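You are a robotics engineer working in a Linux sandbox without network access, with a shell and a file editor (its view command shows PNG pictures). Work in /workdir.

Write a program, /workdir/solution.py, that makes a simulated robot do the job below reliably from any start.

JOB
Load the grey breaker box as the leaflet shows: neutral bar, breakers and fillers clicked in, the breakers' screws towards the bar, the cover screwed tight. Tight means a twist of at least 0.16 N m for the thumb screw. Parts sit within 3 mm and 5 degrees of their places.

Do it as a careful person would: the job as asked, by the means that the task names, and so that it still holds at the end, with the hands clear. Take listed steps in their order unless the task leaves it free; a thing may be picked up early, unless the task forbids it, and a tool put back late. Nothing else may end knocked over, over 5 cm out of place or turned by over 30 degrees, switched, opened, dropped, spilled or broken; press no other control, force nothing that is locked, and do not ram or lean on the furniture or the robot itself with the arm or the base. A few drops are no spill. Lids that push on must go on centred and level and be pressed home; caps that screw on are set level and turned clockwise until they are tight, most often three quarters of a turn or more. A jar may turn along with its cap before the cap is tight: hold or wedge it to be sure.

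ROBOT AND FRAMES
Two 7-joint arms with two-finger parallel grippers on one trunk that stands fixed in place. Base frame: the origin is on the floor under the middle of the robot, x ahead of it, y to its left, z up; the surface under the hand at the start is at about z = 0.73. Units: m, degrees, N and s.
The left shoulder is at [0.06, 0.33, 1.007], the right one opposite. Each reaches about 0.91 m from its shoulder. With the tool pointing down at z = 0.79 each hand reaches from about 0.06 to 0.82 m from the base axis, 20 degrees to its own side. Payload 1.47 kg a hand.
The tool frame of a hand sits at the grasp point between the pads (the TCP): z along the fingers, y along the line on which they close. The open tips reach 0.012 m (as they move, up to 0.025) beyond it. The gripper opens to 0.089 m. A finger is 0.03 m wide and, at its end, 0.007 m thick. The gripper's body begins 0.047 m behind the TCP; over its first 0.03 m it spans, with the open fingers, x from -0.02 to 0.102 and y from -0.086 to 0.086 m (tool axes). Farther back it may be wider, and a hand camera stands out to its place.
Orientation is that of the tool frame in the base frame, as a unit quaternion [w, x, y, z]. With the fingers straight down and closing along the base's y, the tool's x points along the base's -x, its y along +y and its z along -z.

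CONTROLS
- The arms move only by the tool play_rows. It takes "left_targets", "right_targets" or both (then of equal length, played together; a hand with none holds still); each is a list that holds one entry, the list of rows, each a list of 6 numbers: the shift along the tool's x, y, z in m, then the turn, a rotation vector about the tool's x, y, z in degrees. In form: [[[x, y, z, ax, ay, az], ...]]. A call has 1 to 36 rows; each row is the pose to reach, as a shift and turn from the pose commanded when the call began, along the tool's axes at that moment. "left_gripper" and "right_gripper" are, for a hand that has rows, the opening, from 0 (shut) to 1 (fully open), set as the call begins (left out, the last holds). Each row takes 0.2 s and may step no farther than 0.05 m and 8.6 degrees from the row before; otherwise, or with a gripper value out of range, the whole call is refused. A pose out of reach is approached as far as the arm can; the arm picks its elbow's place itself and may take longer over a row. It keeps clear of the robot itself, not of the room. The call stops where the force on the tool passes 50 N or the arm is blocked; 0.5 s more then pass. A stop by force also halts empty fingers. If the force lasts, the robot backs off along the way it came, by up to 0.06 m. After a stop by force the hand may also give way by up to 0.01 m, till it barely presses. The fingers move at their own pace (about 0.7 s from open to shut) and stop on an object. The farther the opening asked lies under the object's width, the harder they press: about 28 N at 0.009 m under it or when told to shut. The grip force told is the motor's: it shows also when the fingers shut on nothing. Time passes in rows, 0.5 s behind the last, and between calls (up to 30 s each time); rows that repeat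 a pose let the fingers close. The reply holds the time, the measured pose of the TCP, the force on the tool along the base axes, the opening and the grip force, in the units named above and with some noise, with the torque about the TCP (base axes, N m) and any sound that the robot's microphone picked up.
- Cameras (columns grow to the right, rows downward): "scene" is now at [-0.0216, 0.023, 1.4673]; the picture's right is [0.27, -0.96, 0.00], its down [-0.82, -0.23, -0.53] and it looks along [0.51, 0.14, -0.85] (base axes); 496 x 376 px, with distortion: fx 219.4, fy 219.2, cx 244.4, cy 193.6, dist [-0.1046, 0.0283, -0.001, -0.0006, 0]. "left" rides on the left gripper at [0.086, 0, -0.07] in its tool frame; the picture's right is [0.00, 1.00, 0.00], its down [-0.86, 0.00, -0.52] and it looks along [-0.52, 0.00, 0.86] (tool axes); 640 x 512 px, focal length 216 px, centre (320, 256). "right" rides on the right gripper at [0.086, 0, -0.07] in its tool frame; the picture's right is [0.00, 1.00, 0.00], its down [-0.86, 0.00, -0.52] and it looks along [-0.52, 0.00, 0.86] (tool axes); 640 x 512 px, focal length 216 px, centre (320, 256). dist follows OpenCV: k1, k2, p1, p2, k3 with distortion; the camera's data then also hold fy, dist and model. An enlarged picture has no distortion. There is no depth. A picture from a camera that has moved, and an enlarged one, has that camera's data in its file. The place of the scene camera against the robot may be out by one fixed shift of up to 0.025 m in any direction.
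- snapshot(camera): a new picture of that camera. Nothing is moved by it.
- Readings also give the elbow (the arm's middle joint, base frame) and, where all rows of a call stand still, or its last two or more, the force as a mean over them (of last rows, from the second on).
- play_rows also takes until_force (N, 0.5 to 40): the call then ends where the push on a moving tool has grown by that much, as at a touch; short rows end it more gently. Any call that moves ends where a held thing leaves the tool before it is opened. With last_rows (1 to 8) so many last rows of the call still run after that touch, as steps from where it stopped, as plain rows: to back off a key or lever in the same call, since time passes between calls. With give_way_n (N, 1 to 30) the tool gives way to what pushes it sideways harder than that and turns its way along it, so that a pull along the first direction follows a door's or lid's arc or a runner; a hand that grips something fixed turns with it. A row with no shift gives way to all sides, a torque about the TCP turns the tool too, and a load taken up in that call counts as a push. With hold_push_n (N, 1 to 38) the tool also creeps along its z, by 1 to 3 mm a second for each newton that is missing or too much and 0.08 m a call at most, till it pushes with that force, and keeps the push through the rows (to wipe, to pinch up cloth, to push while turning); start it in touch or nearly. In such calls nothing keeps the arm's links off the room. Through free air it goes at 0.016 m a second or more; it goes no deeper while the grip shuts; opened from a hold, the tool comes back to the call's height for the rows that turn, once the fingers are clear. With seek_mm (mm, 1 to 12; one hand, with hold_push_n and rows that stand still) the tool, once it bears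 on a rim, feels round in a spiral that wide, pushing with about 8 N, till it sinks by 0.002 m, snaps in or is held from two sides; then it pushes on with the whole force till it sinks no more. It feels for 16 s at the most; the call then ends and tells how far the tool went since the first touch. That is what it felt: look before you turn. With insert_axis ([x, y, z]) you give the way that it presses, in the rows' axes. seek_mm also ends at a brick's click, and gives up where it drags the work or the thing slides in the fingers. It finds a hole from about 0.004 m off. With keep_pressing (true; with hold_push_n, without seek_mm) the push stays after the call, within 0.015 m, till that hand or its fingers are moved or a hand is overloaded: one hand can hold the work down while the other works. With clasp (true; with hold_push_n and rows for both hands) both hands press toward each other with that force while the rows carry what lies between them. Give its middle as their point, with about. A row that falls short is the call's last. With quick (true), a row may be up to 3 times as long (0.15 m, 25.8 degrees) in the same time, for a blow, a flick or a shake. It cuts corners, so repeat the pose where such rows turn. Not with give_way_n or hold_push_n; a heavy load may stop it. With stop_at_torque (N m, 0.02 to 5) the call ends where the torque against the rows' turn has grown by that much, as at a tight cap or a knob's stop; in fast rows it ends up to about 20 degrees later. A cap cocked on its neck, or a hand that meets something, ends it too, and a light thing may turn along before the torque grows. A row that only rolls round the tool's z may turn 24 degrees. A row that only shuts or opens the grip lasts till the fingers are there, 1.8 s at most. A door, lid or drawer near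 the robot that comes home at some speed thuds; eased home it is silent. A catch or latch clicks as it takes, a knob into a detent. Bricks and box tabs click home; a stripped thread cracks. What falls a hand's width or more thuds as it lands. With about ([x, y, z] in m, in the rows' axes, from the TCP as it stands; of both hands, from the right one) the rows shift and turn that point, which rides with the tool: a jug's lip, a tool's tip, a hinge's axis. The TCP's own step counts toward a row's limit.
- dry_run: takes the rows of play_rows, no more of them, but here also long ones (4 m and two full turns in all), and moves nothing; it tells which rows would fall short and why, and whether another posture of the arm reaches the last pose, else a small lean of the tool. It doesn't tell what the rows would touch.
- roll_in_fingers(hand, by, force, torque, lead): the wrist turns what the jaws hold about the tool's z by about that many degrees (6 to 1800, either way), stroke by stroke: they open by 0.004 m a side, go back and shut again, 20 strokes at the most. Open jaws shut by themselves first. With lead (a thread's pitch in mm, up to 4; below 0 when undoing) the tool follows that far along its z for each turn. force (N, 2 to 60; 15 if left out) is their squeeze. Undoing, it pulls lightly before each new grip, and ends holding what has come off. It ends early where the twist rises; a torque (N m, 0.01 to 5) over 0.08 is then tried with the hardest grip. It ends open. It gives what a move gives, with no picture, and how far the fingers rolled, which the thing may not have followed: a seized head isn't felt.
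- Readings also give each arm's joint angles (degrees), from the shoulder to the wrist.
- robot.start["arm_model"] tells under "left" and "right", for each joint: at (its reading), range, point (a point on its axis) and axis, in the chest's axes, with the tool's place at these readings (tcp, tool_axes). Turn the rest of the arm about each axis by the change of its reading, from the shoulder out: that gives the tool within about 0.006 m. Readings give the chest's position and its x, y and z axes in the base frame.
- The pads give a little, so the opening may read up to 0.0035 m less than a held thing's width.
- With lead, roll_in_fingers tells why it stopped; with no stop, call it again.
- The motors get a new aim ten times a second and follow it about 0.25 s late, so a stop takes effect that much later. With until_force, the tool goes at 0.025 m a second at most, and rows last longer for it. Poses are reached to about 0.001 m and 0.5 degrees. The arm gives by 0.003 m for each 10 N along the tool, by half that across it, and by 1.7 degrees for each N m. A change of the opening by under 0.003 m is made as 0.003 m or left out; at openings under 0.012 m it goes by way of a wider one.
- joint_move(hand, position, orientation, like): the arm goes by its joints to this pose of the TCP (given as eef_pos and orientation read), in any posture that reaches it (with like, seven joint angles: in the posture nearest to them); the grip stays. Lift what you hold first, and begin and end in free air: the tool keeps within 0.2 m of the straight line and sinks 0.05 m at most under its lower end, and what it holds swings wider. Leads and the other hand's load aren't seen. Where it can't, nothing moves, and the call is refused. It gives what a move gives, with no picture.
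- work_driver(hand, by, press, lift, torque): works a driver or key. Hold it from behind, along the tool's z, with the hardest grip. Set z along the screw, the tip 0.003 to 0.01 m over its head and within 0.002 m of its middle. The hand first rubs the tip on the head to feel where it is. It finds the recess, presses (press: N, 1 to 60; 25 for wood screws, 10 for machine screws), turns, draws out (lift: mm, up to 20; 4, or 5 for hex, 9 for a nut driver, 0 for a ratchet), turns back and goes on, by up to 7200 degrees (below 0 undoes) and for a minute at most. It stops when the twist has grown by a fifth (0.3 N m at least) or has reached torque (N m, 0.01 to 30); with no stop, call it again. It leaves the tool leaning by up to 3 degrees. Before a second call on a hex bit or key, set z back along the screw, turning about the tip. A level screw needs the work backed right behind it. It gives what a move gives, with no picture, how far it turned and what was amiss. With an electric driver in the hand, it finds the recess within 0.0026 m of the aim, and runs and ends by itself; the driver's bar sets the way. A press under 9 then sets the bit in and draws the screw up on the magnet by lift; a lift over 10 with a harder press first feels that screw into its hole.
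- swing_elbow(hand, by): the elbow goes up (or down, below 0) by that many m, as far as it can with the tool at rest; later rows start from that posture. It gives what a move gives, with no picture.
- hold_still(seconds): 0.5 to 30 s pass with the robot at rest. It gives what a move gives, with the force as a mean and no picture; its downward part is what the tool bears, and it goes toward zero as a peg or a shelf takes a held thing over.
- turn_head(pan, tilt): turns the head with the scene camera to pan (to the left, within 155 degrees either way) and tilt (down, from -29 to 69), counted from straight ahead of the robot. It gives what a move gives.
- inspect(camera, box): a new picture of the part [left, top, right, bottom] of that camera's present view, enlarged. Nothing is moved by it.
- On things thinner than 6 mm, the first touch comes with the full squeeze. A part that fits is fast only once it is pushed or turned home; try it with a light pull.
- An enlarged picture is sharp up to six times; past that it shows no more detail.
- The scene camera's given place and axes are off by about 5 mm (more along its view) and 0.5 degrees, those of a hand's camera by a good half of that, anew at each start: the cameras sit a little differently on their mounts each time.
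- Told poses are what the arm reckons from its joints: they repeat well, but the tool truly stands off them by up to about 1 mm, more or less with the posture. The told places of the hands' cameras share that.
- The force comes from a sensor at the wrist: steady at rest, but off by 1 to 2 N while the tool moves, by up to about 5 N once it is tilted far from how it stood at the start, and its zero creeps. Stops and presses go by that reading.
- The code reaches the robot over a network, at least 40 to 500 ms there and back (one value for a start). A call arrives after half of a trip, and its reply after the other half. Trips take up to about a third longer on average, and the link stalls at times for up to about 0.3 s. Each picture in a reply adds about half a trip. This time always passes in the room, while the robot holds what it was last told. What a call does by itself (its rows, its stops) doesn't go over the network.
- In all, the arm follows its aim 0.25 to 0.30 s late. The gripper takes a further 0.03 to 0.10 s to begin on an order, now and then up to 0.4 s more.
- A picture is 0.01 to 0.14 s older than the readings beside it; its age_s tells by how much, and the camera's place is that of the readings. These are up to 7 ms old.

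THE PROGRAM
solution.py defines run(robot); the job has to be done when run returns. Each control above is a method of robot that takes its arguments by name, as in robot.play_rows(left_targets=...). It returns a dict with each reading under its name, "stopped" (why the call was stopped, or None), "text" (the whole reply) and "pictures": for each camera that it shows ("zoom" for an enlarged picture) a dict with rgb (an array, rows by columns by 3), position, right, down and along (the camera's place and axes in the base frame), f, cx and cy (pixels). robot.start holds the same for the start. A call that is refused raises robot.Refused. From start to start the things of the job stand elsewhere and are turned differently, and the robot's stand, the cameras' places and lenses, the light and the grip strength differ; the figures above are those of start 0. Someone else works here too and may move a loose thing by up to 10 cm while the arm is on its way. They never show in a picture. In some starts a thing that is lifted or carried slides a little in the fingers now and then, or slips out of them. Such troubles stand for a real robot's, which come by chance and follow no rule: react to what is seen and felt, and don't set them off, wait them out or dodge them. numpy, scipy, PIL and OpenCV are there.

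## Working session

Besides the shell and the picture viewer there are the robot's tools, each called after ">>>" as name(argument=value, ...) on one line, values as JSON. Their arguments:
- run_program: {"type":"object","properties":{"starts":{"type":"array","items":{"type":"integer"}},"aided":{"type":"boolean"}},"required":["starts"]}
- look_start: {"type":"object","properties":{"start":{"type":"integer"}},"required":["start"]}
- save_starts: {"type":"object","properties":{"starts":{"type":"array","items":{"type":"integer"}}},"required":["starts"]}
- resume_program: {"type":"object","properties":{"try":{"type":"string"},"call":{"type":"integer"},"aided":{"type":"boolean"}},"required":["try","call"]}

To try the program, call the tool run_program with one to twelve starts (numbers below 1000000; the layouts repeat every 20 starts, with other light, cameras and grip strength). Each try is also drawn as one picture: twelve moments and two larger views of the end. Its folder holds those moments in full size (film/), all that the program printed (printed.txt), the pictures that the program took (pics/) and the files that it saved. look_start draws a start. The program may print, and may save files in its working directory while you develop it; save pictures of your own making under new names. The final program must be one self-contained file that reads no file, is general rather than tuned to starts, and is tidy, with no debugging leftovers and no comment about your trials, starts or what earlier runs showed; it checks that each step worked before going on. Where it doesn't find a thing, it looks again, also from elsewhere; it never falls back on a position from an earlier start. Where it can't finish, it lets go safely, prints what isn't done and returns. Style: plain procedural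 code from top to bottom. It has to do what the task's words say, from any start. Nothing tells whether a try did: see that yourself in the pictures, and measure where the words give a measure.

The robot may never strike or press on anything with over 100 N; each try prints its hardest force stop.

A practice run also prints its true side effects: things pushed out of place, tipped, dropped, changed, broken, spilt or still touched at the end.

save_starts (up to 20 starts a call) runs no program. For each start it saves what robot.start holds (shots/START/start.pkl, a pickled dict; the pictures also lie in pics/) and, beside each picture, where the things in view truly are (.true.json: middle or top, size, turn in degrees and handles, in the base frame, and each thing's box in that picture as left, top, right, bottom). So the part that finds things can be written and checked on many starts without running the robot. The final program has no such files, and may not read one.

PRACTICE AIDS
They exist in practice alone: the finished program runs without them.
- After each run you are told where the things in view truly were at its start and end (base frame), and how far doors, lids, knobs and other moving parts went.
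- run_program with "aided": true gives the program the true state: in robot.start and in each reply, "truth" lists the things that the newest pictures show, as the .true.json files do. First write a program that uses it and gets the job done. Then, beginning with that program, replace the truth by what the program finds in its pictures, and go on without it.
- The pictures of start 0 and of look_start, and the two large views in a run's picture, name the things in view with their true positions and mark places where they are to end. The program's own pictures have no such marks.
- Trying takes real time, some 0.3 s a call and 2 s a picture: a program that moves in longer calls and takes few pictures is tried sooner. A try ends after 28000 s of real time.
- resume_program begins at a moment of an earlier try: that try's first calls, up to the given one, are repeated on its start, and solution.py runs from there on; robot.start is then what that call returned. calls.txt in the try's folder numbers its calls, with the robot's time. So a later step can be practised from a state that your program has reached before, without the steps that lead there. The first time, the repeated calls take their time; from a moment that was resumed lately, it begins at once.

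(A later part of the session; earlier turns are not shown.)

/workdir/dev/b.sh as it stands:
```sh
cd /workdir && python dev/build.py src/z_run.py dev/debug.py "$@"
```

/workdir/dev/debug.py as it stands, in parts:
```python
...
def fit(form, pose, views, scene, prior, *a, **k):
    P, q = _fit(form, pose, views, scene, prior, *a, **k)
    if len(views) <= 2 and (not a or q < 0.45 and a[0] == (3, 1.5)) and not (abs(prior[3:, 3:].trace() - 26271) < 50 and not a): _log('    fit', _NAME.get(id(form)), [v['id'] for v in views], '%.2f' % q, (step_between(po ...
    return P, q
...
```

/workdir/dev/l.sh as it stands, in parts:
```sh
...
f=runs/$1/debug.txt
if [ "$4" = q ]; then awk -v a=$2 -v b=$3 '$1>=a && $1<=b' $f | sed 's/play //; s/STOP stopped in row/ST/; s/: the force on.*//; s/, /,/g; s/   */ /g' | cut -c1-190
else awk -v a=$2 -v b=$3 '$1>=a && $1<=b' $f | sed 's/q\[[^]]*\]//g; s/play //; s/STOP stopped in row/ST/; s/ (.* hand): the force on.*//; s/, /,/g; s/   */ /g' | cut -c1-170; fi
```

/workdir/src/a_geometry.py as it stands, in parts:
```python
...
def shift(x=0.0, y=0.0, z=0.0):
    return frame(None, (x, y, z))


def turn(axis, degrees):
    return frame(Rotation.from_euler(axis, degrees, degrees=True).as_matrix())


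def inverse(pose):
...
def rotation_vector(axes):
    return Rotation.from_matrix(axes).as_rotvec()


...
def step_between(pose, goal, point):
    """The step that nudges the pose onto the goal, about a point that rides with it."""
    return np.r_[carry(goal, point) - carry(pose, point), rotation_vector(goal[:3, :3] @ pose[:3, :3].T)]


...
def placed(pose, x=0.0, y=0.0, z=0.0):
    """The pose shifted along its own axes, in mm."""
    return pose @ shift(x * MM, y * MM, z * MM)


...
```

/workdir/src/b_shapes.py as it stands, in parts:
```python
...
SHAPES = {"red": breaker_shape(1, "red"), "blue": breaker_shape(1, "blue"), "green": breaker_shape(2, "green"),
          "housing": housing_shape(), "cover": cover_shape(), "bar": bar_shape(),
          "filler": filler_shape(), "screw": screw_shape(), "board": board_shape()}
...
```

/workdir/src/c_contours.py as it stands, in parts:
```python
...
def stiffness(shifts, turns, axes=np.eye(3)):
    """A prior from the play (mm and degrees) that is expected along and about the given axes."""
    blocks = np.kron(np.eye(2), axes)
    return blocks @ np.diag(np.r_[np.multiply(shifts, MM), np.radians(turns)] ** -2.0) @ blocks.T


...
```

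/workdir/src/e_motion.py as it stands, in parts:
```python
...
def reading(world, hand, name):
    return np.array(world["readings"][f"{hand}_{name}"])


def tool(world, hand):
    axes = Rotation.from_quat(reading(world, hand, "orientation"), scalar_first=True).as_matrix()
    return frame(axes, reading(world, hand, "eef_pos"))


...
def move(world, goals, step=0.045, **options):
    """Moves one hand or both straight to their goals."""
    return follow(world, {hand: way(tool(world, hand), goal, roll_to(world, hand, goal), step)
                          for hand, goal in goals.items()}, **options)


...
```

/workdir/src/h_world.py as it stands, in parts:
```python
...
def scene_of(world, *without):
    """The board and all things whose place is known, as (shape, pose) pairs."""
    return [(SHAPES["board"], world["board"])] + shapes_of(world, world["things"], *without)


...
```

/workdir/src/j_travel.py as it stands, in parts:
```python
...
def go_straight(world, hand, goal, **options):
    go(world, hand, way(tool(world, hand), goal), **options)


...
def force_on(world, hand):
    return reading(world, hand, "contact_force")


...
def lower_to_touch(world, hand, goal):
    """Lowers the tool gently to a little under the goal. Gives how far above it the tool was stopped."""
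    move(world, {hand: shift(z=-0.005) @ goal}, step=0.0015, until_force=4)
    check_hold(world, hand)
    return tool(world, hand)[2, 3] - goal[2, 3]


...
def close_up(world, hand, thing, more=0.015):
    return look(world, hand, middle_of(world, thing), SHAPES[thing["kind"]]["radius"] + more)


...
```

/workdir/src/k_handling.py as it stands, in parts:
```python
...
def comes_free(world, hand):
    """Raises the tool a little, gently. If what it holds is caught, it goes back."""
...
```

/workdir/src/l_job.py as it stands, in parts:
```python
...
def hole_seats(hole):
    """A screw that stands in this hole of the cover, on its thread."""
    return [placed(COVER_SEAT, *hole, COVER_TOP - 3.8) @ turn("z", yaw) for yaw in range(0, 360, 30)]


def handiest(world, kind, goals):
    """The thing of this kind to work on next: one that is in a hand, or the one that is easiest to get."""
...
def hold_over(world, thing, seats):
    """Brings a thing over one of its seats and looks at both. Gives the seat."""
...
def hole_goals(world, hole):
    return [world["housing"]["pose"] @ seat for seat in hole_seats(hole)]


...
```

>>> run_program(starts=[50,51,52,53,54,55,56,57,58,59])

```text
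start 50: the program ran to its end; ended at 1620 s after 618 calls; force stops 0; side effects: none; picture: runs/021_start50/film.png
truly, at the start (base frame, m): breaker housing middle [0.557, 0.017, 0.773], turned -89.0 degrees; breaker cover middle [0.55, 0.377, 0.77], turned -89.0 degrees; neutral bar middle [0.374, 0.547, 0.747], turned -106.0 degrees; double breaker middle [0.319, 0.355, 0.767], turned -28.0 degrees; twenty amp breaker middle [0.381, 0.049, 0.778], turned -89.0 degrees; fifteen amp breaker middle [0.379, 0.169, 0.778], turned -89.0 degrees; twenty amp breaker middle [0.432, -0.095, 0.754], turned 179.0 degrees; twenty amp breaker middle [0.378, 0.229, 0.778], turned -89.0 degrees; fifteen amp breaker middle [0.313, 0.213, 0.754], turned -180.0 degrees; fifteen amp breaker middle [0.38, 0.109, 0.778], turned -89.0 degrees; filler plate middle [0.477, -0.2, 0.755], turned -35.0 degrees; filler plate middle [0.362, -0.264, 0.755], turned -26.0 degrees; thumb screw middle [0.54, -0.212, 0.761], turned -89.0 degrees; thumb screw middle [0.592, -0.211, 0.761], turned -89.0 degrees; thumb screw middle [0.541, -0.264, 0.761], turned -89.0 degrees; thumb screw middle [0.593, -0.263, 0.761], turned -89.0 degrees
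truly, at the end (base frame, m): breaker housing middle [0.557, 0.018, 0.773], turned -89.0 degrees; breaker cover middle [0.558, 0.018, 0.812], turned -89.0 degrees; double breaker middle [0.57, 0.12, 0.791], turned -89.0 degrees; twenty amp breaker middle [0.572, 0.031, 0.791], turned -89.0 degrees; fifteen amp breaker middle [0.573, -0.046, 0.791], turned -89.0 degrees; twenty amp breaker middle [0.573, -0.02, 0.791], turned -89.0 degrees; twenty amp breaker middle [0.571, 0.081, 0.791], turned -89.0 degrees; fifteen amp breaker middle [0.573, -0.071, 0.791], turned -89.0 degrees; fifteen amp breaker middle [0.571, 0.056, 0.791], turned -89.0 degrees; filler plate middle [0.575, -0.096, 0.814], turned 91.0 degrees; filler plate middle [0.573, 0.005, 0.814], turned 91.0 degrees; thumb screw middle [0.627, 0.166, 0.81], turned 95.0 degrees; thumb screw middle [0.483, 0.164, 0.81], turned 135.0 degrees; thumb screw middle [0.487, -0.13, 0.81], turned 31.0 degrees; thumb screw middle [0.631, -0.128, 0.81], turned 150.0 degrees
calls 618 views 94 clock 1619.9 real 3070 seated 15

start 51: the program ran to its end; ended at 1605 s after 623 calls; force stops 0; side effects: none; picture: runs/021_start51/film.png
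truly, at the start (base frame, m): breaker housing middle [0.53, -0.015, 0.773], turned -90.0 degrees; breaker cover middle [0.53, 0.345, 0.77], turned -90.0 degrees; neutral bar middle [0.328, 0.415, 0.747], turned -15.0 degrees; double breaker middle [0.374, 0.304, 0.767], turned 103.0 degrees; twenty amp breaker middle [0.355, 0.02, 0.778], turned -90.0 degrees; fifteen amp breaker middle [0.355, 0.14, 0.778], turned -90.0 degrees; twenty amp breaker middle [0.373, -0.124, 0.754], turned -100.0 degrees; twenty amp breaker middle [0.354, 0.223, 0.754], turned 76.0 degrees; fifteen amp breaker middle [0.298, -0.027, 0.754], turned -88.0 degrees; fifteen amp breaker middle [0.355, 0.08, 0.778], turned -90.0 degrees; filler plate middle [0.383, -0.204, 0.755], turned -70.0 degrees; filler plate middle [0.327, -0.285, 0.755], turned -65.0 degrees; thumb screw middle [0.509, -0.244, 0.761], turned -90.0 degrees; thumb screw middle [0.561, -0.244, 0.761], turned -90.0 degrees; thumb screw middle [0.509, -0.296, 0.761], turned -90.0 degrees; thumb screw middle [0.561, -0.296, 0.761], turned -90.0 degrees
truly, at the end (base frame, m): breaker housing middle [0.53, -0.015, 0.773], turned -90.0 degrees; breaker cover middle [0.531, -0.015, 0.812], turned -90.0 degrees; double breaker middle [0.546, 0.086, 0.791], turned -90.0 degrees; twenty amp breaker middle [0.546, 0.048, 0.791], turned -90.0 degrees; fifteen amp breaker middle [0.546, 0.023, 0.791], turned -90.0 degrees; twenty amp breaker middle [0.545, -0.003, 0.791], turned -90.0 degrees; twenty amp breaker middle [0.545, -0.053, 0.791], turned -90.0 degrees; fifteen amp breaker middle [0.545, -0.104, 0.791], turned -90.0 degrees; fifteen amp breaker middle [0.545, -0.079, 0.791], turned -90.0 degrees; filler plate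 middle [0.545, -0.13, 0.814], turned -90.0 degrees; filler plate middle [0.546, -0.028, 0.814], turned 90.0 degrees; thumb screw middle [0.602, -0.162, 0.81], turned 136.0 degrees; thumb screw middle [0.603, 0.132, 0.81], turned -5.0 degrees; thumb screw middle [0.458, -0.162, 0.81], turned 29.0 degrees; thumb screw middle [0.459, 0.132, 0.81], turned 97.0 degrees
calls 623 views 94 clock 1605.1 real 3060 seated 15

start 52: the program ran to its end; ended at 1665 s after 669 calls; force stops 0; side effects: none; picture: runs/021_start52/film.png
truly, at the start (base frame, m): breaker housing middle [0.711, -0.019, 0.773], turned 92.0 degrees; breaker cover middle [0.642, 0.348, 0.77], turned -89.0 degrees; neutral bar middle [0.478, 0.466, 0.747], turned -161.0 degrees; double breaker middle [0.495, 0.4, 0.767], turned -77.0 degrees; twenty amp breaker middle [0.473, 0.02, 0.778], turned -89.0 degrees; fifteen amp breaker middle [0.471, 0.14, 0.778], turned -89.0 degrees; twenty amp breaker middle [0.474, -0.1, 0.778], turned -89.0 degrees; twenty amp breaker middle [0.501, 0.205, 0.754], turned 27.0 degrees; fifteen amp breaker middle [0.473, -0.04, 0.778], turned -89.0 degrees; fifteen amp breaker middle [0.472, 0.08, 0.778], turned -89.0 degrees; filler plate middle [0.517, -0.174, 0.755], turned -98.0 degrees; filler plate middle [0.465, -0.29, 0.755], turned 166.0 degrees; thumb screw middle [0.631, -0.241, 0.761], turned -89.0 degrees; thumb screw middle [0.683, -0.24, 0.761], turned -89.0 degrees; thumb screw middle [0.631, -0.293, 0.761], turned -89.0 degrees; thumb screw middle [0.683, -0.292, 0.761], turned -89.0 degrees
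truly, at the end (base frame, m): breaker housing middle [0.622, -0.014, 0.773], turned 93.0 degrees; breaker cover middle [0.622, -0.014, 0.812], turned 93.0 degrees; double breaker middle [0.613, -0.116, 0.791], turned 93.0 degrees; twenty amp breaker middle [0.608, -0.027, 0.791], turned 93.0 degrees; fifteen amp breaker middle [0.603, 0.049, 0.791], turned 93.0 degrees; twenty amp breaker middle [0.611, -0.078, 0.791], turned 93.0 degrees; twenty amp breaker middle [0.605, 0.023, 0.791], turned 93.0 degrees; fifteen amp breaker middle [0.602, 0.074, 0.791], turned 93.0 degrees; fifteen amp breaker middle [0.609, -0.053, 0.791], turned 93.0 degrees; filler plate middle [0.606, -0.002, 0.814], turned -87.0 degrees; filler plate middle [0.601, 0.099, 0.814], turned -87.0 degrees; thumb screw middle [0.685, 0.137, 0.81], turned -79.0 degrees; thumb screw middle [0.559, -0.165, 0.81], turned -8.0 degrees; thumb screw middle [0.702, -0.156, 0.81], turned -34.0 degrees; thumb screw middle [0.541, 0.129, 0.81], turned -104.0 degrees
calls 669 views 96 clock 1665.3 real 3059 seated 15

start 53: the program ran to its end; ended at 1637 s after 620 calls; force stops 0; side effects: none; picture: runs/021_start53/film.png
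truly, at the start (base frame, m): breaker housing middle [0.53, -0.065, 0.773], turned -90.0 degrees; breaker cover middle [0.53, 0.295, 0.77], turned -90.0 degrees; neutral bar middle [0.33, 0.465, 0.747], turned 117.0 degrees; double breaker middle [0.355, 0.323, 0.767], turned -102.0 degrees; twenty amp breaker middle [0.355, -0.03, 0.778], turned -90.0 degrees; fifteen amp breaker middle [0.355, 0.09, 0.778], turned -90.0 degrees; twenty amp breaker middle [0.302, -0.373, 0.754], turned -95.0 degrees; twenty amp breaker middle [0.376, 0.155, 0.754], turned 173.0 degrees; fifteen amp breaker middle [0.29, -0.269, 0.754], turned -11.0 degrees; fifteen amp breaker middle [0.371, 0.026, 0.754], turned -80.0 degrees; filler plate middle [0.389, -0.3, 0.755], turned -33.0 degrees; filler plate middle [0.464, -0.318, 0.755], turned -171.0 degrees; thumb screw middle [0.509, -0.294, 0.761], turned -90.0 degrees; thumb screw middle [0.561, -0.294, 0.761], turned -90.0 degrees; thumb screw middle [0.509, -0.346, 0.761], turned -90.0 degrees; thumb screw middle [0.561, -0.346, 0.761], turned -90.0 degrees
truly, at the end (base frame, m): breaker housing middle [0.531, -0.066, 0.773], turned -90.0 degrees; breaker cover middle [0.531, -0.065, 0.812], turned -90.0 degrees; double breaker middle [0.546, 0.036, 0.791], turned -90.0 degrees; twenty amp breaker middle [0.546, -0.002, 0.791], turned -90.0 degrees; fifteen amp breaker middle [0.546, -0.028, 0.791], turned -90.0 degrees; twenty amp breaker middle [0.546, -0.053, 0.791], turned -90.0 degrees; twenty amp breaker middle [0.545, -0.104, 0.791], turned -90.0 degrees; fifteen amp breaker middle [0.545, -0.129, 0.791], turned -90.0 degrees; fifteen amp breaker middle [0.545, -0.155, 0.791], turned -90.0 degrees; filler plate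 middle [0.545, -0.18, 0.814], turned 89.0 degrees; filler plate middle [0.546, -0.078, 0.814], turned -91.0 degrees; thumb screw middle [0.603, 0.081, 0.81], turned 130.0 degrees; thumb screw middle [0.459, 0.082, 0.81], turned 124.0 degrees; thumb screw middle [0.458, -0.212, 0.81], turned 100.0 degrees; thumb screw middle [0.602, -0.213, 0.81], turned 93.0 degrees
calls 620 views 96 clock 1636.6 real 3081 seated 15

start 54: the program ran to its end; ended at 960 s after 567 calls; force stops 0; side effects: none; picture: runs/021_start54/film.png
truly, at the start (base frame, m): breaker housing middle [0.523, 0.045, 0.773], turned -91.0 degrees; breaker cover middle [0.53, 0.445, 0.77], turned -90.0 degrees; neutral bar middle [0.323, 0.594, 0.747], turned -171.0 degrees; double breaker middle [0.339, 0.426, 0.767], turned -6.0 degrees; twenty amp breaker middle [0.355, 0.12, 0.778], turned -90.0 degrees; fifteen amp breaker middle [0.355, 0.24, 0.778], turned -90.0 degrees; twenty amp breaker middle [0.291, -0.036, 0.754], turned -30.0 degrees; twenty amp breaker middle [0.382, 0.305, 0.754], turned -72.0 degrees; fifteen amp breaker middle [0.347, 0.054, 0.754], turned 107.0 degrees; fifteen amp breaker middle [0.355, 0.18, 0.778], turned -90.0 degrees; filler plate middle [0.385, -0.062, 0.755], turned -43.0 degrees; filler plate middle [0.379, -0.2, 0.755], turned 119.0 degrees; thumb screw middle [0.509, -0.144, 0.761], turned -90.0 degrees; thumb screw middle [0.561, -0.144, 0.761], turned -90.0 degrees; thumb screw middle [0.509, -0.196, 0.761], turned -90.0 degrees; thumb screw middle [0.561, -0.196, 0.761], turned -90.0 degrees
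truly, at the end (base frame, m): breaker housing middle [0.523, 0.045, 0.773], turned -91.0 degrees; breaker cover middle [0.53, 0.445, 0.77], turned -90.0 degrees; neutral bar middle [0.471, 0.046, 0.78], turned 89.0 degrees; double breaker middle [0.54, 0.146, 0.791], turned -91.0 degrees; twenty amp breaker middle [0.539, 0.108, 0.791], turned -91.0 degrees; fifteen amp breaker middle [0.355, 0.24, 0.778], turned -90.0 degrees; twenty amp breaker middle [0.538, 0.058, 0.791], turned -91.0 degrees; twenty amp breaker middle [0.538, 0.007, 0.791], turned -91.0 degrees; fifteen amp breaker middle [0.347, 0.054, 0.754], turned 101.0 degrees; fifteen amp breaker middle [0.539, 0.083, 0.79], turned -91.0 degrees; filler plate middle [0.385, -0.062, 0.755], turned -43.0 degrees; filler plate middle [0.379, -0.2, 0.755], turned 119.0 degrees; thumb screw middle [0.509, -0.144, 0.761], turned -90.0 degrees; thumb screw middle [0.561, -0.144, 0.761], turned -90.0 degrees; thumb screw middle [0.509, -0.196, 0.761], turned -90.0 degrees; thumb screw middle [0.561, -0.196, 0.761], turned -90.0 degrees
Trying again: the red does not go into its seat
Trying again: the things round about have been moved
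Trying again: the things round about have been moved
Trying again: the things round about have been moved
Trying again: the things round about have been moved
Trying again: the things round about have been moved
Trying again: the things round about have been moved
Trying again: the things round about have been moved
Stopped: the things round about have been moved. Not done: blue breaker in slot 8, blue breaker in slot 9, cover, thumb screw 1, thumb screw 2, thumb screw 3, thumb screw 4, filler in slot 6, filler in slot 10.
calls 567 views 174 clock 959.6 real 1624 seated 6

start 55: the program ran to its end; ended at 1458 s after 691 calls; force stops 0; side effects: none; picture: runs/021_start55/film.png
truly, at the start (base frame, m): breaker housing middle [0.48, 0.035, 0.773], turned -90.0 degrees; breaker cover middle [0.48, 0.395, 0.77], turned -90.0 degrees; neutral bar middle [0.261, 0.402, 0.747], turned -82.0 degrees; double breaker middle [0.337, 0.349, 0.767], turned 8.0 degrees; twenty amp breaker middle [0.305, 0.07, 0.778], turned -90.0 degrees; fifteen amp breaker middle [0.327, 0.193, 0.754], turned -73.0 degrees; twenty amp breaker middle [0.3, 0.008, 0.754], turned 92.0 degrees; twenty amp breaker middle [0.305, 0.25, 0.778], turned -90.0 degrees; fifteen amp breaker middle [0.244, -0.178, 0.754], turned 75.0 degrees; fifteen amp breaker middle [0.305, 0.13, 0.778], turned -90.0 degrees; filler plate middle [0.368, -0.217, 0.755], turned 0.0 degrees; filler plate middle [0.297, -0.214, 0.755], turned 6.0 degrees; thumb screw middle [0.459, -0.194, 0.761], turned -90.0 degrees; thumb screw middle [0.511, -0.194, 0.761], turned -90.0 degrees; thumb screw middle [0.459, -0.246, 0.761], turned -90.0 degrees; thumb screw middle [0.511, -0.246, 0.761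], turned -90.0 degrees
truly, at the end (base frame, m): breaker housing middle [0.482, 0.034, 0.773], turned -90.0 degrees; breaker cover middle [0.482, 0.034, 0.812], turned -90.0 degrees; double breaker middle [0.497, 0.135, 0.791], turned -90.0 degrees; twenty amp breaker middle [0.497, 0.097, 0.791], turned -90.0 degrees; fifteen amp breaker middle [0.496, -0.055, 0.791], turned -90.0 degrees; twenty amp breaker middle [0.497, -0.005, 0.791], turned -90.0 degrees; twenty amp breaker middle [0.497, 0.046, 0.791], turned -90.0 degrees; fifteen amp breaker middle [0.496, -0.03, 0.791], turned -90.0 degrees; fifteen amp breaker middle [0.497, 0.072, 0.791], turned -90.0 degrees; filler plate middle [0.368, -0.217, 0.755], turned 0.0 degrees; filler plate middle [0.297, -0.214, 0.755], turned 6.0 degrees; thumb screw middle [0.555, 0.18, 0.81], turned 125.0 degrees; thumb screw middle [0.411, 0.181, 0.816], turned -47.0 degrees; thumb screw middle [0.411, 0.18, 0.841], turned -31.0 degrees; thumb screw middle [0.511, -0.246, 0.761], turned -90.0 degrees
Trying again: the things round about have been moved
Trying again: the things round about have been moved
Trying again: the things round about have been moved
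Trying again: the screw has slipped out of the right hand
Trying again: the screw does not go into its seat
Trying again: the screw does not go into its seat
Trying again: the screw does not go into its seat
Trying again: the screw does not go into its seat
Trying again: the screw does not go into its seat
Trying again: the screw does not go into its seat
Stopped: the screw does not go into its seat. Not done: thumb screw 2, thumb screw 3, thumb screw 4, filler in slot 6, filler in slot 10.
calls 691 views 150 clock 1457.9 real 2606 seated 10

start 56: the program ran to its end; ended at 1086 s after 618 calls; force stops 0; side effects: none; picture: runs/021_start56/film.png
truly, at the start (base frame, m): breaker housing middle [0.597, -0.067, 0.773], turned -90.0 degrees; breaker cover middle [0.596, 0.293, 0.77], turned -90.0 degrees; neutral bar middle [0.411, 0.315, 0.747], turned 32.0 degrees; double breaker middle [0.382, 0.169, 0.767], turned 170.0 degrees; twenty amp breaker middle [0.46, -0.031, 0.754], turned 84.0 degrees; fifteen amp breaker middle [0.422, 0.088, 0.778], turned -90.0 degrees; twenty amp breaker middle [0.503, -0.388, 0.754], turned 11.0 degrees; twenty amp breaker middle [0.462, 0.152, 0.754], turned 157.0 degrees; fifteen amp breaker middle [0.359, -0.049, 0.754], turned 50.0 degrees; fifteen amp breaker middle [0.422, 0.028, 0.778], turned -90.0 degrees; filler plate middle [0.481, -0.269, 0.755], turned -104.0 degrees; filler plate middle [0.395, -0.351, 0.755], turned 26.0 degrees; thumb screw middle [0.577, -0.296, 0.761], turned -90.0 degrees; thumb screw middle [0.629, -0.295, 0.761], turned -90.0 degrees; thumb screw middle [0.577, -0.348, 0.761], turned -90.0 degrees; thumb screw middle [0.629, -0.347, 0.761], turned -90.0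 degrees
truly, at the end (base frame, m): breaker housing middle [0.598, -0.067, 0.773], turned -90.0 degrees; breaker cover middle [0.598, -0.067, 0.812], turned -90.0 degrees; double breaker middle [0.613, 0.035, 0.791], turned -90.0 degrees; twenty amp breaker middle [0.613, -0.105, 0.791], turned -90.0 degrees; fifteen amp breaker middle [0.613, -0.029, 0.791], turned -90.0 degrees; twenty amp breaker middle [0.613, -0.003, 0.791], turned -90.0 degrees; twenty amp breaker middle [0.613, -0.054, 0.791], turned -90.0 degrees; fifteen amp breaker middle [0.613, -0.156, 0.791], turned -90.0 degrees; fifteen amp breaker middle [0.613, -0.13, 0.791], turned -90.0 degrees; filler plate middle [0.481, -0.269, 0.755], turned -104.0 degrees; filler plate middle [0.395, -0.351, 0.755], turned 26.0 degrees; thumb screw middle [0.526, 0.08, 0.816], turned -12.0 degrees; thumb screw middle [0.526, 0.079, 0.841], turned -21.0 degrees; thumb screw middle [0.577, -0.348, 0.761], turned -90.0 degrees; thumb screw middle [0.629, -0.347, 0.761], turned -90.0 degrees
Trying again: the screw has slipped out of the right hand
Trying again: the things round about have been moved
Trying again: the screw does not go into its seat
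Trying again: the screw does not go into its seat
Trying again: the screw does not go into its seat
Trying again: the screw does not go into its seat
Trying again: the screw does not go into its seat
Stopped: the screw does not go into its seat. Not done: thumb screw 1, thumb screw 2, thumb screw 3, thumb screw 4, filler in slot 6, filler in slot 10.
calls 618 views 128 clock 1085.8 real 1952 seated 9

start 57: the program ran to its end; ended at 1768 s after 681 calls; force stops 0; side effects: none; picture: runs/021_start57/film.png
truly, at the start (base frame, m): breaker housing middle [0.489, -0.056, 0.773], turned -89.0 degrees; breaker cover middle [0.485, 0.304, 0.77], turned -89.0 degrees; neutral bar middle [0.332, 0.378, 0.747], turned 54.0 degrees; double breaker middle [0.266, 0.255, 0.767], turned 47.0 degrees; twenty amp breaker middle [0.314, -0.023, 0.778], turned -89.0 degrees; fifteen amp breaker middle [0.338, 0.094, 0.754], turned -94.0 degrees; twenty amp breaker middle [0.238, -0.116, 0.754], turned -179.0 degrees; twenty amp breaker middle [0.316, 0.16, 0.754], turned 54.0 degrees; fifteen amp breaker middle [0.345, -0.121, 0.754], turned 7.0 degrees; fifteen amp breaker middle [0.313, 0.037, 0.778], turned -89.0 degrees; filler plate middle [0.401, -0.29, 0.755], turned 121.0 degrees; filler plate middle [0.327, -0.35, 0.755], turned -78.0 degrees; thumb screw middle [0.472, -0.285, 0.761], turned -89.0 degrees; thumb screw middle [0.524, -0.284, 0.761], turned -89.0 degrees; thumb screw middle [0.472, -0.337, 0.761], turned -89.0 degrees; thumb screw middle [0.524, -0.336, 0.761], turned -89.0 degrees
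truly, at the end (base frame, m): breaker housing middle [0.488, -0.055, 0.773], turned -89.0 degrees; breaker cover middle [0.489, -0.055, 0.812], turned -89.0 degrees; double breaker middle [0.502, 0.046, 0.791], turned -89.0 degrees; twenty amp breaker middle [0.502, 0.008, 0.791], turned -89.0 degrees; fifteen amp breaker middle [0.505, -0.144, 0.791], turned -89.0 degrees; twenty amp breaker middle [0.503, -0.043, 0.791], turned -89.0 degrees; twenty amp breaker middle [0.504, -0.093, 0.791], turned -89.0 degrees; fifteen amp breaker middle [0.505, -0.119, 0.791], turned -89.0 degrees; fifteen amp breaker middle [0.503, -0.017, 0.791], turned -89.0 degrees; filler plate middle [0.506, -0.169, 0.814], turned -89.0 degrees; filler plate middle [0.504, -0.068, 0.814], turned 91.0 degrees; thumb screw middle [0.558, 0.093, 0.81], turned 128.0 degrees; thumb screw middle [0.414, 0.09, 0.81], turned 102.0 degrees; thumb screw middle [0.419, -0.204, 0.81], turned 136.0 degrees; thumb screw middle [0.563, -0.201, 0.81], turned 134.0 degrees
Trying again: the right hand missed the blue
calls 681 views 112 clock 1768.0 real 3206 seated 15

start 58: the program ran to its end; ended at 111 s after 42 calls; force stops 0; side effects: none; picture: runs/021_start58/film.png
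truly, at the start (base frame, m): breaker housing middle [0.593, -0.055, 0.773], turned -90.0 degrees; breaker cover middle [0.595, 0.305, 0.77], turned -90.0 degrees; neutral bar middle [0.399, 0.322, 0.747], turned 24.0 degrees; double breaker middle [0.411, 0.422, 0.767], turned 86.0 degrees; twenty amp breaker middle [0.418, -0.018, 0.778], turned -90.0 degrees; fifteen amp breaker middle [0.428, 0.091, 0.754], turned 81.0 degrees; twenty amp breaker middle [0.447, -0.131, 0.754], turned -83.0 degrees; twenty amp breaker middle [0.419, 0.162, 0.778], turned -90.0 degrees; fifteen amp breaker middle [0.417, -0.078, 0.778], turned -90.0 degrees; fifteen amp breaker middle [0.418, 0.042, 0.778], turned -90.0 degrees; filler plate middle [0.386, -0.206, 0.755], turned 35.0 degrees; filler plate middle [0.452, -0.289, 0.755], turned 121.0 degrees; thumb screw middle [0.57, -0.284, 0.761], turned -90.0 degrees; thumb screw middle [0.622, -0.284, 0.761], turned -90.0 degrees; thumb screw middle [0.57, -0.336, 0.761], turned -90.0 degrees; thumb screw middle [0.622, -0.336, 0.761], turned -90.0 degrees
truly, at the end (base frame, m): breaker housing middle [0.593, -0.055, 0.773], turned -90.0 degrees; breaker cover middle [0.595, 0.305, 0.77], turned -90.0 degrees; neutral bar middle [0.399, 0.322, 0.747], turned 24.0 degrees; double breaker middle [0.411, 0.422, 0.767], turned 86.0 degrees; twenty amp breaker middle [0.418, -0.018, 0.778], turned -90.0 degrees; fifteen amp breaker middle [0.428, 0.091, 0.754], turned 81.0 degrees; twenty amp breaker middle [0.447, -0.131, 0.754], turned -83.0 degrees; twenty amp breaker middle [0.419, 0.162, 0.778], turned -90.0 degrees; fifteen amp breaker middle [0.417, -0.078, 0.778], turned -90.0 degrees; fifteen amp breaker middle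 [0.418, 0.042, 0.778], turned -90.0 degrees; filler plate middle [0.386, -0.206, 0.755], turned 35.0 degrees; filler plate middle [0.452, -0.289, 0.755], turned 121.0 degrees; thumb screw middle [0.57, -0.284, 0.761], turned -90.0 degrees; thumb screw middle [0.622, -0.284, 0.761], turned -90.0 degrees; thumb screw middle [0.57, -0.336, 0.761], turned -90.0 degrees; thumb screw middle [0.622, -0.336, 0.761], turned -90.0 degrees
Trying again: no way is found to bring the bar to its place
Trying again: no way is found to bring the bar to its place
Trying again: no way is found to bring the bar to its place
Trying again: no way is found to bring the bar to its place
Trying again: no way is found to bring the bar to its place
Trying again: no way is found to bring the bar to its place
Trying again: no way is found to bring the bar to its place
Stopped: no way is found to bring the bar to its place. Not done: neutral bar, green breaker in slot 1, red breaker in slot 3, blue breaker in slot 4, red breaker in slot 5, red breaker in slot 7, blue breaker in slot 8, blue breaker in slot 9, cover, thumb screw 1, thumb screw 2, thumb screw 3, thumb screw 4, filler in slot 6, filler in slot 10.
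calls 42 views 20 clock 110.5 real 284 seated 0

start 59: the program ran to its end; ended at 1726 s after 844 calls; force stops 0; side effects: none; picture: runs/021_start59/film.png
truly, at the start (base frame, m): breaker housing middle [0.598, -0.094, 0.773], turned 86.0 degrees; breaker cover middle [0.53, 0.295, 0.77], turned -90.0 degrees; neutral bar middle [0.322, 0.385, 0.747], turned -59.0 degrees; double breaker middle [0.326, 0.262, 0.767], turned -115.0 degrees; twenty amp breaker middle [0.355, -0.03, 0.778], turned -90.0 degrees; fifteen amp breaker middle [0.355, 0.09, 0.778], turned -90.0 degrees; twenty amp breaker middle [0.318, -0.172, 0.754], turned 117.0 degrees; twenty amp breaker middle [0.389, 0.143, 0.754], turned 130.0 degrees; fifteen amp breaker middle [0.355, -0.09, 0.778], turned -90.0 degrees; fifteen amp breaker middle [0.355, 0.03, 0.778], turned -90.0 degrees; filler plate middle [0.329, -0.328, 0.755], turned 25.0 degrees; filler plate middle [0.427, -0.288, 0.755], turned -160.0 degrees; thumb screw middle [0.509, -0.294, 0.761], turned -90.0 degrees; thumb screw middle [0.561, -0.294, 0.761], turned -90.0 degrees; thumb screw middle [0.509, -0.346, 0.761], turned -90.0 degrees; thumb screw middle [0.561, -0.346, 0.761], turned -90.0 degrees
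truly, at the end (base frame, m): breaker housing middle [0.598, -0.094, 0.773], turned 86.0 degrees; breaker cover middle [0.598, -0.094, 0.812], turned 86.0 degrees; double breaker middle [0.576, -0.194, 0.791], turned 86.0 degrees; twenty amp breaker middle [0.578, -0.156, 0.791], turned 86.0 degrees; fifteen amp breaker middle [0.587, -0.029, 0.791], turned 86.0 degrees; twenty amp breaker middle [0.585, -0.055, 0.791], turned 86.0 degrees; twenty amp breaker middle [0.582, -0.105, 0.791], turned 86.0 degrees; fifteen amp breaker middle [0.589, -0.004, 0.791], turned 86.0 degrees; fifteen amp breaker middle [0.58, -0.131, 0.791], turned 86.0 degrees; filler plate middle [0.329, -0.328, 0.755], turned 25.0 degrees; filler plate middle [0.427, -0.288, 0.755], turned -160.0 degrees; thumb screw middle [0.68, 0.048, 0.81], turned -94.0 degrees; thumb screw middle [0.536, 0.058, 0.81], turned 32.0 degrees; thumb screw middle [0.509, -0.346, 0.761], turned -90.0 degrees; thumb screw middle [0.659, -0.245, 0.815], turned -49.0 degrees
Trying again: the blue has slipped out of the right hand
Trying again: the screw does not draw tight
Trying again: the things round about have been moved
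Trying again: the things round about have been moved
Trying again: the things round about have been moved
Trying again: the things round about have been moved
Trying again: the things round about have been moved
Trying again: the things round about have been moved
Stopped: the things round about have been moved. Not done: thumb screw 3, thumb screw 4, filler in slot 6, filler in slot 10.
calls 844 views 217 clock 1726.5 real 3037 seated 11
```

```bash
cd /workdir; c(){ sed 's/q\[[^]]*\]//g; s/play //; s/STOP stopped in row/ST/; s/ (.* hand): the force on.*//; s/, /,/g; s/   */ /g' | cut -c1-130; }; for s in 55 56; do echo == $s; grep -B11 -m1 "screw has slipped" runs/021_start$s/debug.txt | c; done; echo == 59; grep -B19 -m1 "not draw tight" runs/021_start59/debug.txt | c;  grep -B6 -m1 "has slipped" runs/021_start59/debug.txt | c; for s in 54 55 56 59; do echo == $s; grep -B3 "round about" runs/021_start$s/debug.txt | grep -v "#\|--" | c | head -7; done
```

```text
== 55
1257.4 #583 r [408.5,181.2,854.0] F[0.3,-0.3,-0.1] w22.0 
1259.4 #584 r [409.5,180.8,849.5] F[1.1,-0.3,0.2] w22.0 ST 5
1261.7 #585 r [408.2,180.7,857.4] F[0.6,-0.4,-0.1] w22.0 
1263.4 #586 r [410.7,179.3,854.2] F[0.6,-0.2,-0.2] w22.0 
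1265.2 #587 r [410.1,180.6,849.4] F[-0.1,0.8,0.2] w22.0 ST 5
1267.5 #588 r [411.6,179.8,857.9] F[0.5,-0.4,0.1] w22.0 
1269.2 #589 r [407.8,179.2,854.2] F[0.3,-0.2,-0.3] w22.0 
1271.0 #590 r [408.2,179.3,852.8] F[0.5,-0.6,0.4] w22.0 ST 4
1273.3 #591 r [407.5,179.5,861.4] F[0.6,-0.4,-0.3] w22.0 
1275.0 #592 r [411.1,181.5,853.9] F[0.3,-0.2,-0.3] w22.0 
1276.5 #593 r [411.4,181.7,853.1] F[0.5,-2.3,3.9] w0.0 ST 4
1276.5 !!!! the screw has slipped out of the right hand
== 56
 852.8 #479 r [526.3,78.9,853.7] F[0.7,-0.2,0.0] w22.9 
 854.8 #480 r [525.0,80.2,846.8] F[-1.3,1.6,0.8] w22.9 ST 7
 856.9 #481 r [526.8,79.4,855.0] F[0.8,-0.2,0.2] w22.9 
 858.4 #482 r [523.6,79.1,853.7] F[0.5,-0.4,0.3] w22.9 
 860.1 #483 r [523.7,79.3,848.7] F[-0.2,-0.4,0.4] w22.5 ST 5
 862.2 #484 r [524.0,78.9,856.9] F[0.4,-0.1,0.1] w22.5 
 863.7 #485 r [526.3,78.1,853.3] F[0.6,-0.2,-0.1] w22.5 
 865.3 #486 r [526.0,78.4,850.9] F[0.7,-0.3,0.0] w22.5 ST 5
 867.4 #487 r [527.0,77.5,859.2] F[0.6,-0.2,0.3] w22.5 
 868.9 #488 r [524.0,77.6,854.0] F[0.4,-0.2,0.0] w22.5 
 870.4 #489 r [523.5,79.2,851.2] F[-0.3,0.6,2.4] w0.0 ST 5
 870.4 !!!! the screw has slipped out of the right hand
== 59
1240.5 #594 r [656.6,-240.8,853.3] F[0.2,0.2,0.0] w22.4 
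1241.9 #595 r [655.1,-243.4,855.2] F[-0.1,0.0,-0.1] w22.4 
1244.6 #596 r [655.6,-243.5,845.5] F[0.0,0.3,0.5] w22.4 ST 11
1246.6 #597 r [655.3,-243.7,853.1] F[0.5,0.1,-0.1] w22.4 
1248.0 #598 r [655.9,-240.9,855.5] F[0.8,0.0,0.4] w22.4 
1250.6 #599 r [655.6,-240.9,845.3] F[-0.1,-0.2,0.7] w22.4 ST 10
1252.6 #600 r [655.6,-240.7,852.9] F[0.3,0.2,0.3] w22.4 
1254.0 #601 r [658.0,-244.3,855.7] F[0.4,0.3,0.0] w22.4 
1256.6 #602 r [658.5,-244.1,845.6] F[0.4,0.0,0.5] w22.4 ST 10
1258.6 #603 r [658.3,-244.3,853.9] F[0.3,0.2,0.3] w22.4 
1260.0 #604 r [658.6,-240.7,854.7] F[0.1,0.0,0.1] w22.4 
1262.4 #605 r [658.6,-241.2,845.8] F[0.7,0.3,0.3] w22.4 ST 9
1264.4 #606 r [658.8,-241.0,853.6] F[0.3,0.1,0.2] w22.4 
1265.8 #607 r [654.3,-242.2,855.6] F[0.3,0.2,-0.1] w22.4 
1268.4 #608 r [654.8,-242.4,844.1] F[3.8,0.1,-0.7] w22.4 ST 10
1269.5 #609 r [654.9,-242.4,844.1] F[3.6,-0.2,0.0] w22.4 
1328.2 #610 roll r [649.8,-240.8,852.2] F[0.1,0.0,1.0] w0.0 554.0 STOP the grip shut on nothing
1329.8 #611 r [651.1,-241.0,852.1] F[0.1,0.4,0.2] w34.8 
1331.4 #612 r [650.2,-240.4,937.5] F[0.2,-0.3,0.2] w34.8 
1331.4 !!!! the screw does not draw tight
 303.5 #184 r [355.9,24.8,919.9] F[-0.4,0.0,-0.2] w56.4 
 308.9 #185 r [353.9,24.0,814.5] F[-0.1,0.1,-0.1] w56.4 
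 310.1 #186 r [354.8,25.3,813.3] F[-0.1,0.3,-0.2] w56.4 
 311.7 #187 r [355.1,24.8,813.6] F[-0.1,0.2,-0.5] w43.9 
 313.7 #188 r [355.2,25.0,821.0] F[-0.1,0.3,-1.5] w43.9 
 314.8 #189 r [354.7,24.6,898.9] F[-0.1,0.1,-0.6] w0.0 ST 4 (right hand): the held thing left the tool; the commanded pose is now 
 314.8 !!!! the blue has slipped out of the right hand
== 54
 665.8 fit blue [75] 0.93 [0.3,-0.7,0.0,-0.0,-0.0,-0.2] 
 665.8 way blue [0.7] 
 665.8 fit blue [74] 0.15 [0.1,0.6,-0.0,-0.0,-0.0,0.2] quick
 665.8 !!!! the things round about have been moved
 706.2 fit blue [89] 0.92 [0.1,0.0,0.0,-0.0,0.0,0.0] 
 706.2 way blue [0.7] 
 706.2 fit blue [88] 0.21 [-0.4,-0.0,0.0,-0.0,-0.0,0.6] quick
== 55
 520.4 fit red [45] 0.72 [0.2,0.2,0.0,0.0,-0.0,0.3] 
 520.4 way red [0.14] 
 520.4 fit blue [44] 0.31 [0.0,-2.2,-0.0,-0.0,-0.0,0.3] quick
 520.4 !!!! the things round about have been moved
 564.9 fit red [59] 0.71 [-0.1,-0.1,0.0,0.0,0.0,0.0] 
 564.9 way red [0.15] 
 564.9 fit blue [58] 0.31 [0.2,-2.3,-0.0,-0.0,-0.0,0.2] quick
== 56
 931.7 fit screw [95] 0.85 [-0.0,-0.2,0.0,-0.0,0.0,0.0] 
 931.7 fit screw [94] 0.13 [-0.7,0.7,0.0,-0.0,-0.0,0.0] quick
 931.7 !!!! the things round about have been moved
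== 59
1334.7 fit screw [96] 0.94 [0.4,-0.6,0.0,0.0,-0.0,-0.0] 
1334.7 fit housing [95] 0.13 [-0.4,0.1,-0.0,-0.0,0.0,-0.0] quick
1334.7 !!!! the things round about have been moved
1399.5 fit screw [116] 0.93 [-0.1,-0.1,0.0,0.0,-0.0,-0.0] 
1399.5 fit housing [115] 0.13 [-0.3,-0.2,0.0,-0.0,0.0,0.0] quick
1399.5 !!!! the things round about have been moved
1462.3 fit screw [136] 0.94 [0.1,0.2,0.0,0.0,0.0,-0.0] 
```

```bash
cd /workdir && c(){ sed 's/q\[[^]]*\]//g; s/play //; s/STOP stopped in row/ST/; s/ (.* hand): the force on.*//; s/, /,/g; s/   */ /g' | cut -c1-130; }; for s in 50 51 52 53 55 56 57 59; do echo == $s; awk '/LOWER_INTO screw/{printf "\n  %s %s |", $1, g; f=1; g=""; next} /grip \[/{g=$3 $4} /GRIP CH/{g=g $4 $5 $6} /roll|!!!!|HOLD_OVER/{f=0} f && /STOP/{gsub(/[\[\],]/,""); printf " %s", $7}' runs/021_start$s/debug.txt | head -7 | cut -c1-150; echo; done; grep -A16 "LOWER_INTO screw" runs/021_start56/debug.txt | head -18 | c
```

```text
== 50

  716.9 [69]0.85 | 846.3 843.3
  763.3 [73]0.87 | 846.0 842.7
  958.5 [77]0.94 | 846.6 842.9
  1156.9 [81]1.00 | 847.2 844.3
  1350.1 [85]0.92 | 847.2 844.2

== 51

  727.0 [69]0.79 | 846.1 842.7
  773.1 [73]0.87 | 845.8 842.4
  966.8 [77]0.72 | 846.2 842.9
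  1154.0 [81]0.89 | 846.4 842.8
  1339.0 [85]0.91 | 845.9 842.2

== 52

  757.1 [71]0.70 | 846.2 842.8
  803.1 [75]0.86 | 846.1 842.5
  996.1 [79]0.91 | 846.4 844.0
  1184.9 [83]0.95 | 846.4 842.7
  1369.0 [87]0.63 | 846.0 842.5

== 53

  797.4 [75]0.95 | 846.4 844.1
  990.0 [79]0.95[-0.1,-0.1,-2.5, | 850.1 846.7
  1181.4 [83]0.97 | 846.7 843.3
  1373.5 [87]0.89 | 846.3 842.8

== 55

  1002.4 [111]0.92 | 846.4 843.2
  1215.7 [115]0.50 | 847.0 845.7 846.4 847.6 849.4 849.5 849.4 852.8 853.1
  1365.8 [137]0.77 | 868.3
  1377.3 [139]0.83 | 868.2
  1388.8 [141]0.78 | 868.1
  1400.1 [143]0.75 | 868.5

== 56

  820.3 [75]0.91 | 846.7 846.3 848.6 846.8 846.8 848.7 850.9 851.2
  1011.9 [117]0.99 | 867.6
  1022.2 [119]0.97 | 867.3
  1032.8 [121]0.95 | 867.4
  1043.3 [123]0.97 | 867.3
  1053.7 [125]0.97 | 867.3

== 57

  853.4 [91]0.94 | 846.9 845.6 849.3 849.1 849.4 849.1 849.2 849.2 849.1 849.0 849.2 845.9 847.5
  1107.9 [95]0.91 | 847.1 843.7
  1302.4 [99]0.93 | 846.2 842.7
  1491.5 [103]0.90 | 846.0 842.8

== 59

  772.5 [82]0.91 | 846.4 843.0
  818.5 [86]0.80 | 847.7 845.0
  1012.0 [90]0.87 | 848.2 844.8
  1197.6 [94]0.00[-3.2,2.1,-0.5, | 845.7 845.6 845.3 845.8 845.6 845.6 845.5 845.3 845.6 845.8 844.1

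 820.3 LOWER_INTO screw [525.0,80.0,889.9] [-0.3,0.0,-90.1]
 823.0 #464 r [525.1,79.4,921.3] F[0.6,0.0,0.0] w22.5 
 826.7 #465 r [525.5,79.3,854.8] F[0.6,-0.1,-0.1] w22.5 
 828.2 #466 r [524.9,71.1,854.2] F[0.6,0.2,0.0] w22.5 
 830.6 #467 r [525.3,71.2,846.7] F[0.8,0.2,0.7] w22.5 ST 9
 832.7 #468 r [525.1,71.1,854.9] F[0.5,0.0,-0.2] w22.5 
 834.2 #469 r [525.4,78.8,853.8] F[0.6,-0.4,-0.1] w22.5 
 836.5 #470 r [524.2,80.3,846.3] F[-1.8,0.3,2.4] w23.1 ST 8
 837.8 #471 r [523.9,80.3,846.3] F[-0.8,2.6,0.4] w23.1 
 839.9 #472 r [525.3,79.3,854.3] F[0.4,-0.2,0.1] w23.1 
 841.4 #473 r [525.2,77.3,854.2] F[0.4,-0.1,0.1] w23.1 
 843.6 #474 r [525.2,77.6,848.6] F[0.8,0.2,0.4] w23.1 ST 7
 845.7 #475 r [525.3,77.8,856.5] F[0.7,0.2,-0.1] w23.1 
 847.2 #476 r [525.2,80.5,854.1] F[0.7,-0.1,0.2] w23.1 
 849.2 #477 r [524.5,79.9,846.8] F[-0.8,-2.8,0.8] w22.9 ST 7
 851.3 #478 r [525.7,80.2,855.4] F[0.4,-0.2,-0.1] w22.9 
 852.8 #479 r [526.3,78.9,853.7] F[0.7,-0.2,0.0] w22.9 
--
```

```bash
cd /workdir && python dev/res.py 021_start56 | tail -c 300; cat > dev/x6.py <<'E'

def screw_in(world, hole):
    hole = (-146.5, -71.5)
    thing = handiest(world, "screw", hole_goals(world, hole))
    seat = hold_over(world, thing, hole_seats(hole))
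    hand = thing["state"]; goal = world["housing"]["pose"] @ seat; G = goal @ thing["grip"]
    def say(tag):
        d = (inverse(G) @ tool(world, hand)); print(tag, (d[:3, 3] * 1000).round(1), np.degrees(rotation_vector(d[:3, :3])).round(1), (G[:3, :3].T @ (force_on(world, hand) - idle)).round(1), reading(world, hand, "grip_width"))
    def seen():
        v = close_up(world, hand, thing); own = tool(world, hand)
        P, q = max((fit(SHAPES["screw"], own @ shift(z=z) @ turn("y", a) @ inverse(thing["grip"]), [v], scene_of(world, thing), stiffness((5, 1, 5), (3, 15, 1), own[:3, :3]), (4, 3, 2, 1.5)) for z in (0, .004) for a in (-10, 0, 10)), key=lambda r: r[1])
        print('     view', v['id'], '%.2f' % q, (step_between(inverse(thing["grip"]), inverse(own) @ P, np.zeros(3)) * [1e3, 1e3, 1e3, 57.3, 57.3, 57.3]).round(1))
    go_straight(world, hand, shift(z=0.014) @ G); idle = force_on(world, hand); seen()
    for x, y in ((0, 0), (0, -1.3), (0, 1.3), (1.3, 0), (-1.3, 0)):
        g = placed(G, x, y)
        go_straight(world, hand, shift(z=0.012) @ g); say('over %s %s' % (x, y))
        lower_to_touch(world, hand, g); say('  touch')
        for k in range(2):
            move(world, {hand: shift(z=-0.004) @ tool(world, hand)}, step=0.0008, until_force=4); say('  again')
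        go_straight(world, hand, tool(world, hand) @ turn("z", -30))
        free = comes_free(world, hand); say('  free %s' % free)
        if not free: break
        go_straight(world, hand, shift(z=0.016) @ g); seen()
    raise KeyError
E
python dev/res.py 021_start56 10 dev/x6.py
```

```text
, (5, 'click_in', 225), (6, 'click_in', 280), (7, 'click_in', 341), (8, 'click_in', 374), (9, 'put_cover_on', 426), (10, 'screw_in', 445), (11, 'screw_in', 519), (12, 'screw_in', 557), (13, 'screw_in', 578), (14, 'screw_in', 585), (15, 'screw_in', 592), (16, 'screw_in', 599), (17, 'screw_in', 606)]
2055 lines
screw_in call 445
```

>>> resume_program(try="021_start56", call=445)

```text
start 56: the program ran to its end; ended at 835 s after 27 calls; force stops 0; side effects: sp screw0 is still touched; picture: runs/022_start56/film.png
truly, at the start (base frame, m): breaker housing middle [0.597, -0.067, 0.773], turned -90.0 degrees; breaker cover middle [0.596, 0.293, 0.77], turned -90.0 degrees; neutral bar middle [0.411, 0.315, 0.747], turned 32.0 degrees; double breaker middle [0.382, 0.169, 0.767], turned 170.0 degrees; twenty amp breaker middle [0.46, -0.031, 0.754], turned 84.0 degrees; fifteen amp breaker middle [0.422, 0.088, 0.778], turned -90.0 degrees; twenty amp breaker middle [0.503, -0.388, 0.754], turned 11.0 degrees; twenty amp breaker middle [0.462, 0.152, 0.754], turned 157.0 degrees; fifteen amp breaker middle [0.359, -0.049, 0.754], turned 50.0 degrees; fifteen amp breaker middle [0.422, 0.028, 0.778], turned -90.0 degrees; filler plate middle [0.481, -0.269, 0.755], turned -104.0 degrees; filler plate middle [0.395, -0.351, 0.755], turned 26.0 degrees; thumb screw middle [0.577, -0.296, 0.761], turned -90.0 degrees; thumb screw middle [0.629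, -0.295, 0.761], turned -90.0 degrees; thumb screw middle [0.577, -0.348, 0.761], turned -90.0 degrees; thumb screw middle [0.629, -0.347, 0.761], turned -90.0 degrees
truly, at the end (base frame, m): breaker housing middle [0.597, -0.066, 0.773], turned -90.0 degrees; breaker cover middle [0.597, -0.067, 0.812], turned -90.0 degrees; neutral bar middle [0.545, -0.067, 0.78], turned 90.0 degrees; double breaker middle [0.612, 0.035, 0.791], turned -90.0 degrees; twenty amp breaker middle [0.612, -0.104, 0.791], turned -90.0 degrees; fifteen amp breaker middle [0.612, -0.028, 0.791], turned -90.0 degrees; twenty amp breaker middle [0.612, -0.003, 0.791], turned -90.0 degrees; twenty amp breaker middle [0.612, -0.054, 0.791], turned -90.0 degrees; fifteen amp breaker middle [0.612, -0.155, 0.791], turned -90.0 degrees; fifteen amp breaker middle [0.612, -0.13, 0.791], turned -90.0 degrees; filler plate middle [0.481, -0.269, 0.755], turned -104.0 degrees; filler plate middle [0.395, -0.351, 0.755], turned 26.0 degrees; thumb screw middle [0.524, 0.08, 0.816], turned -14.0 degrees; thumb screw middle [0.629, -0.295, 0.761], turned -90.0 degrees; thumb screw middle [0.577, -0.348, 0.761], turned -90.0 degrees; thumb screw middle [0.629, -0.347, 0.761], turned -90.0 degrees
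     view 4 1.00 [ 0.1  0.1 -0.3  0.1 -0.  -0. ]
over 0 0 [  0.5   0.4 -12.3] [ 0.   0.1 -0.2] [-0.3 -0.2  0.1] 0.0225
  touch [ 0.1 -1.  -2.7] [-0.1  0.1  0.3] [ 0.1 -0.8 -0.4] 0.0225
  again [ 0.1 -1.  -2.6] [0.  0.1 0.3] [ 0.3 -1.  -0.8] 0.0225
  again [ 0.  -0.9 -2.6] [-0.1  0.2  0.3] [ 0.5 -1.  -0.9] 0.0225
  free False [-0.3 -2.  -3.6] [  0.3  -0.1 -29.4] [-3.3 -2.8 -4.4] 0.0225
Traceback (most recent call last):
  File "solution.py", line 2003, in run
    try: _run(robot)
         ~~~~^^^^^^^
  File "solution.py", line 1930, in run
    carry_out(world, *steps[0][1:])
    ~~~~~~~~~^^^^^^^^^^^^^^^^^^^^^^
  File "solution.py", line 1880, in carry_out
    return step(world, *arguments)
  File "solution.py", line 2055, in screw_in
    raise KeyError
KeyError

calls 472 views 5 clock 835.2 real 96 seated 9
```

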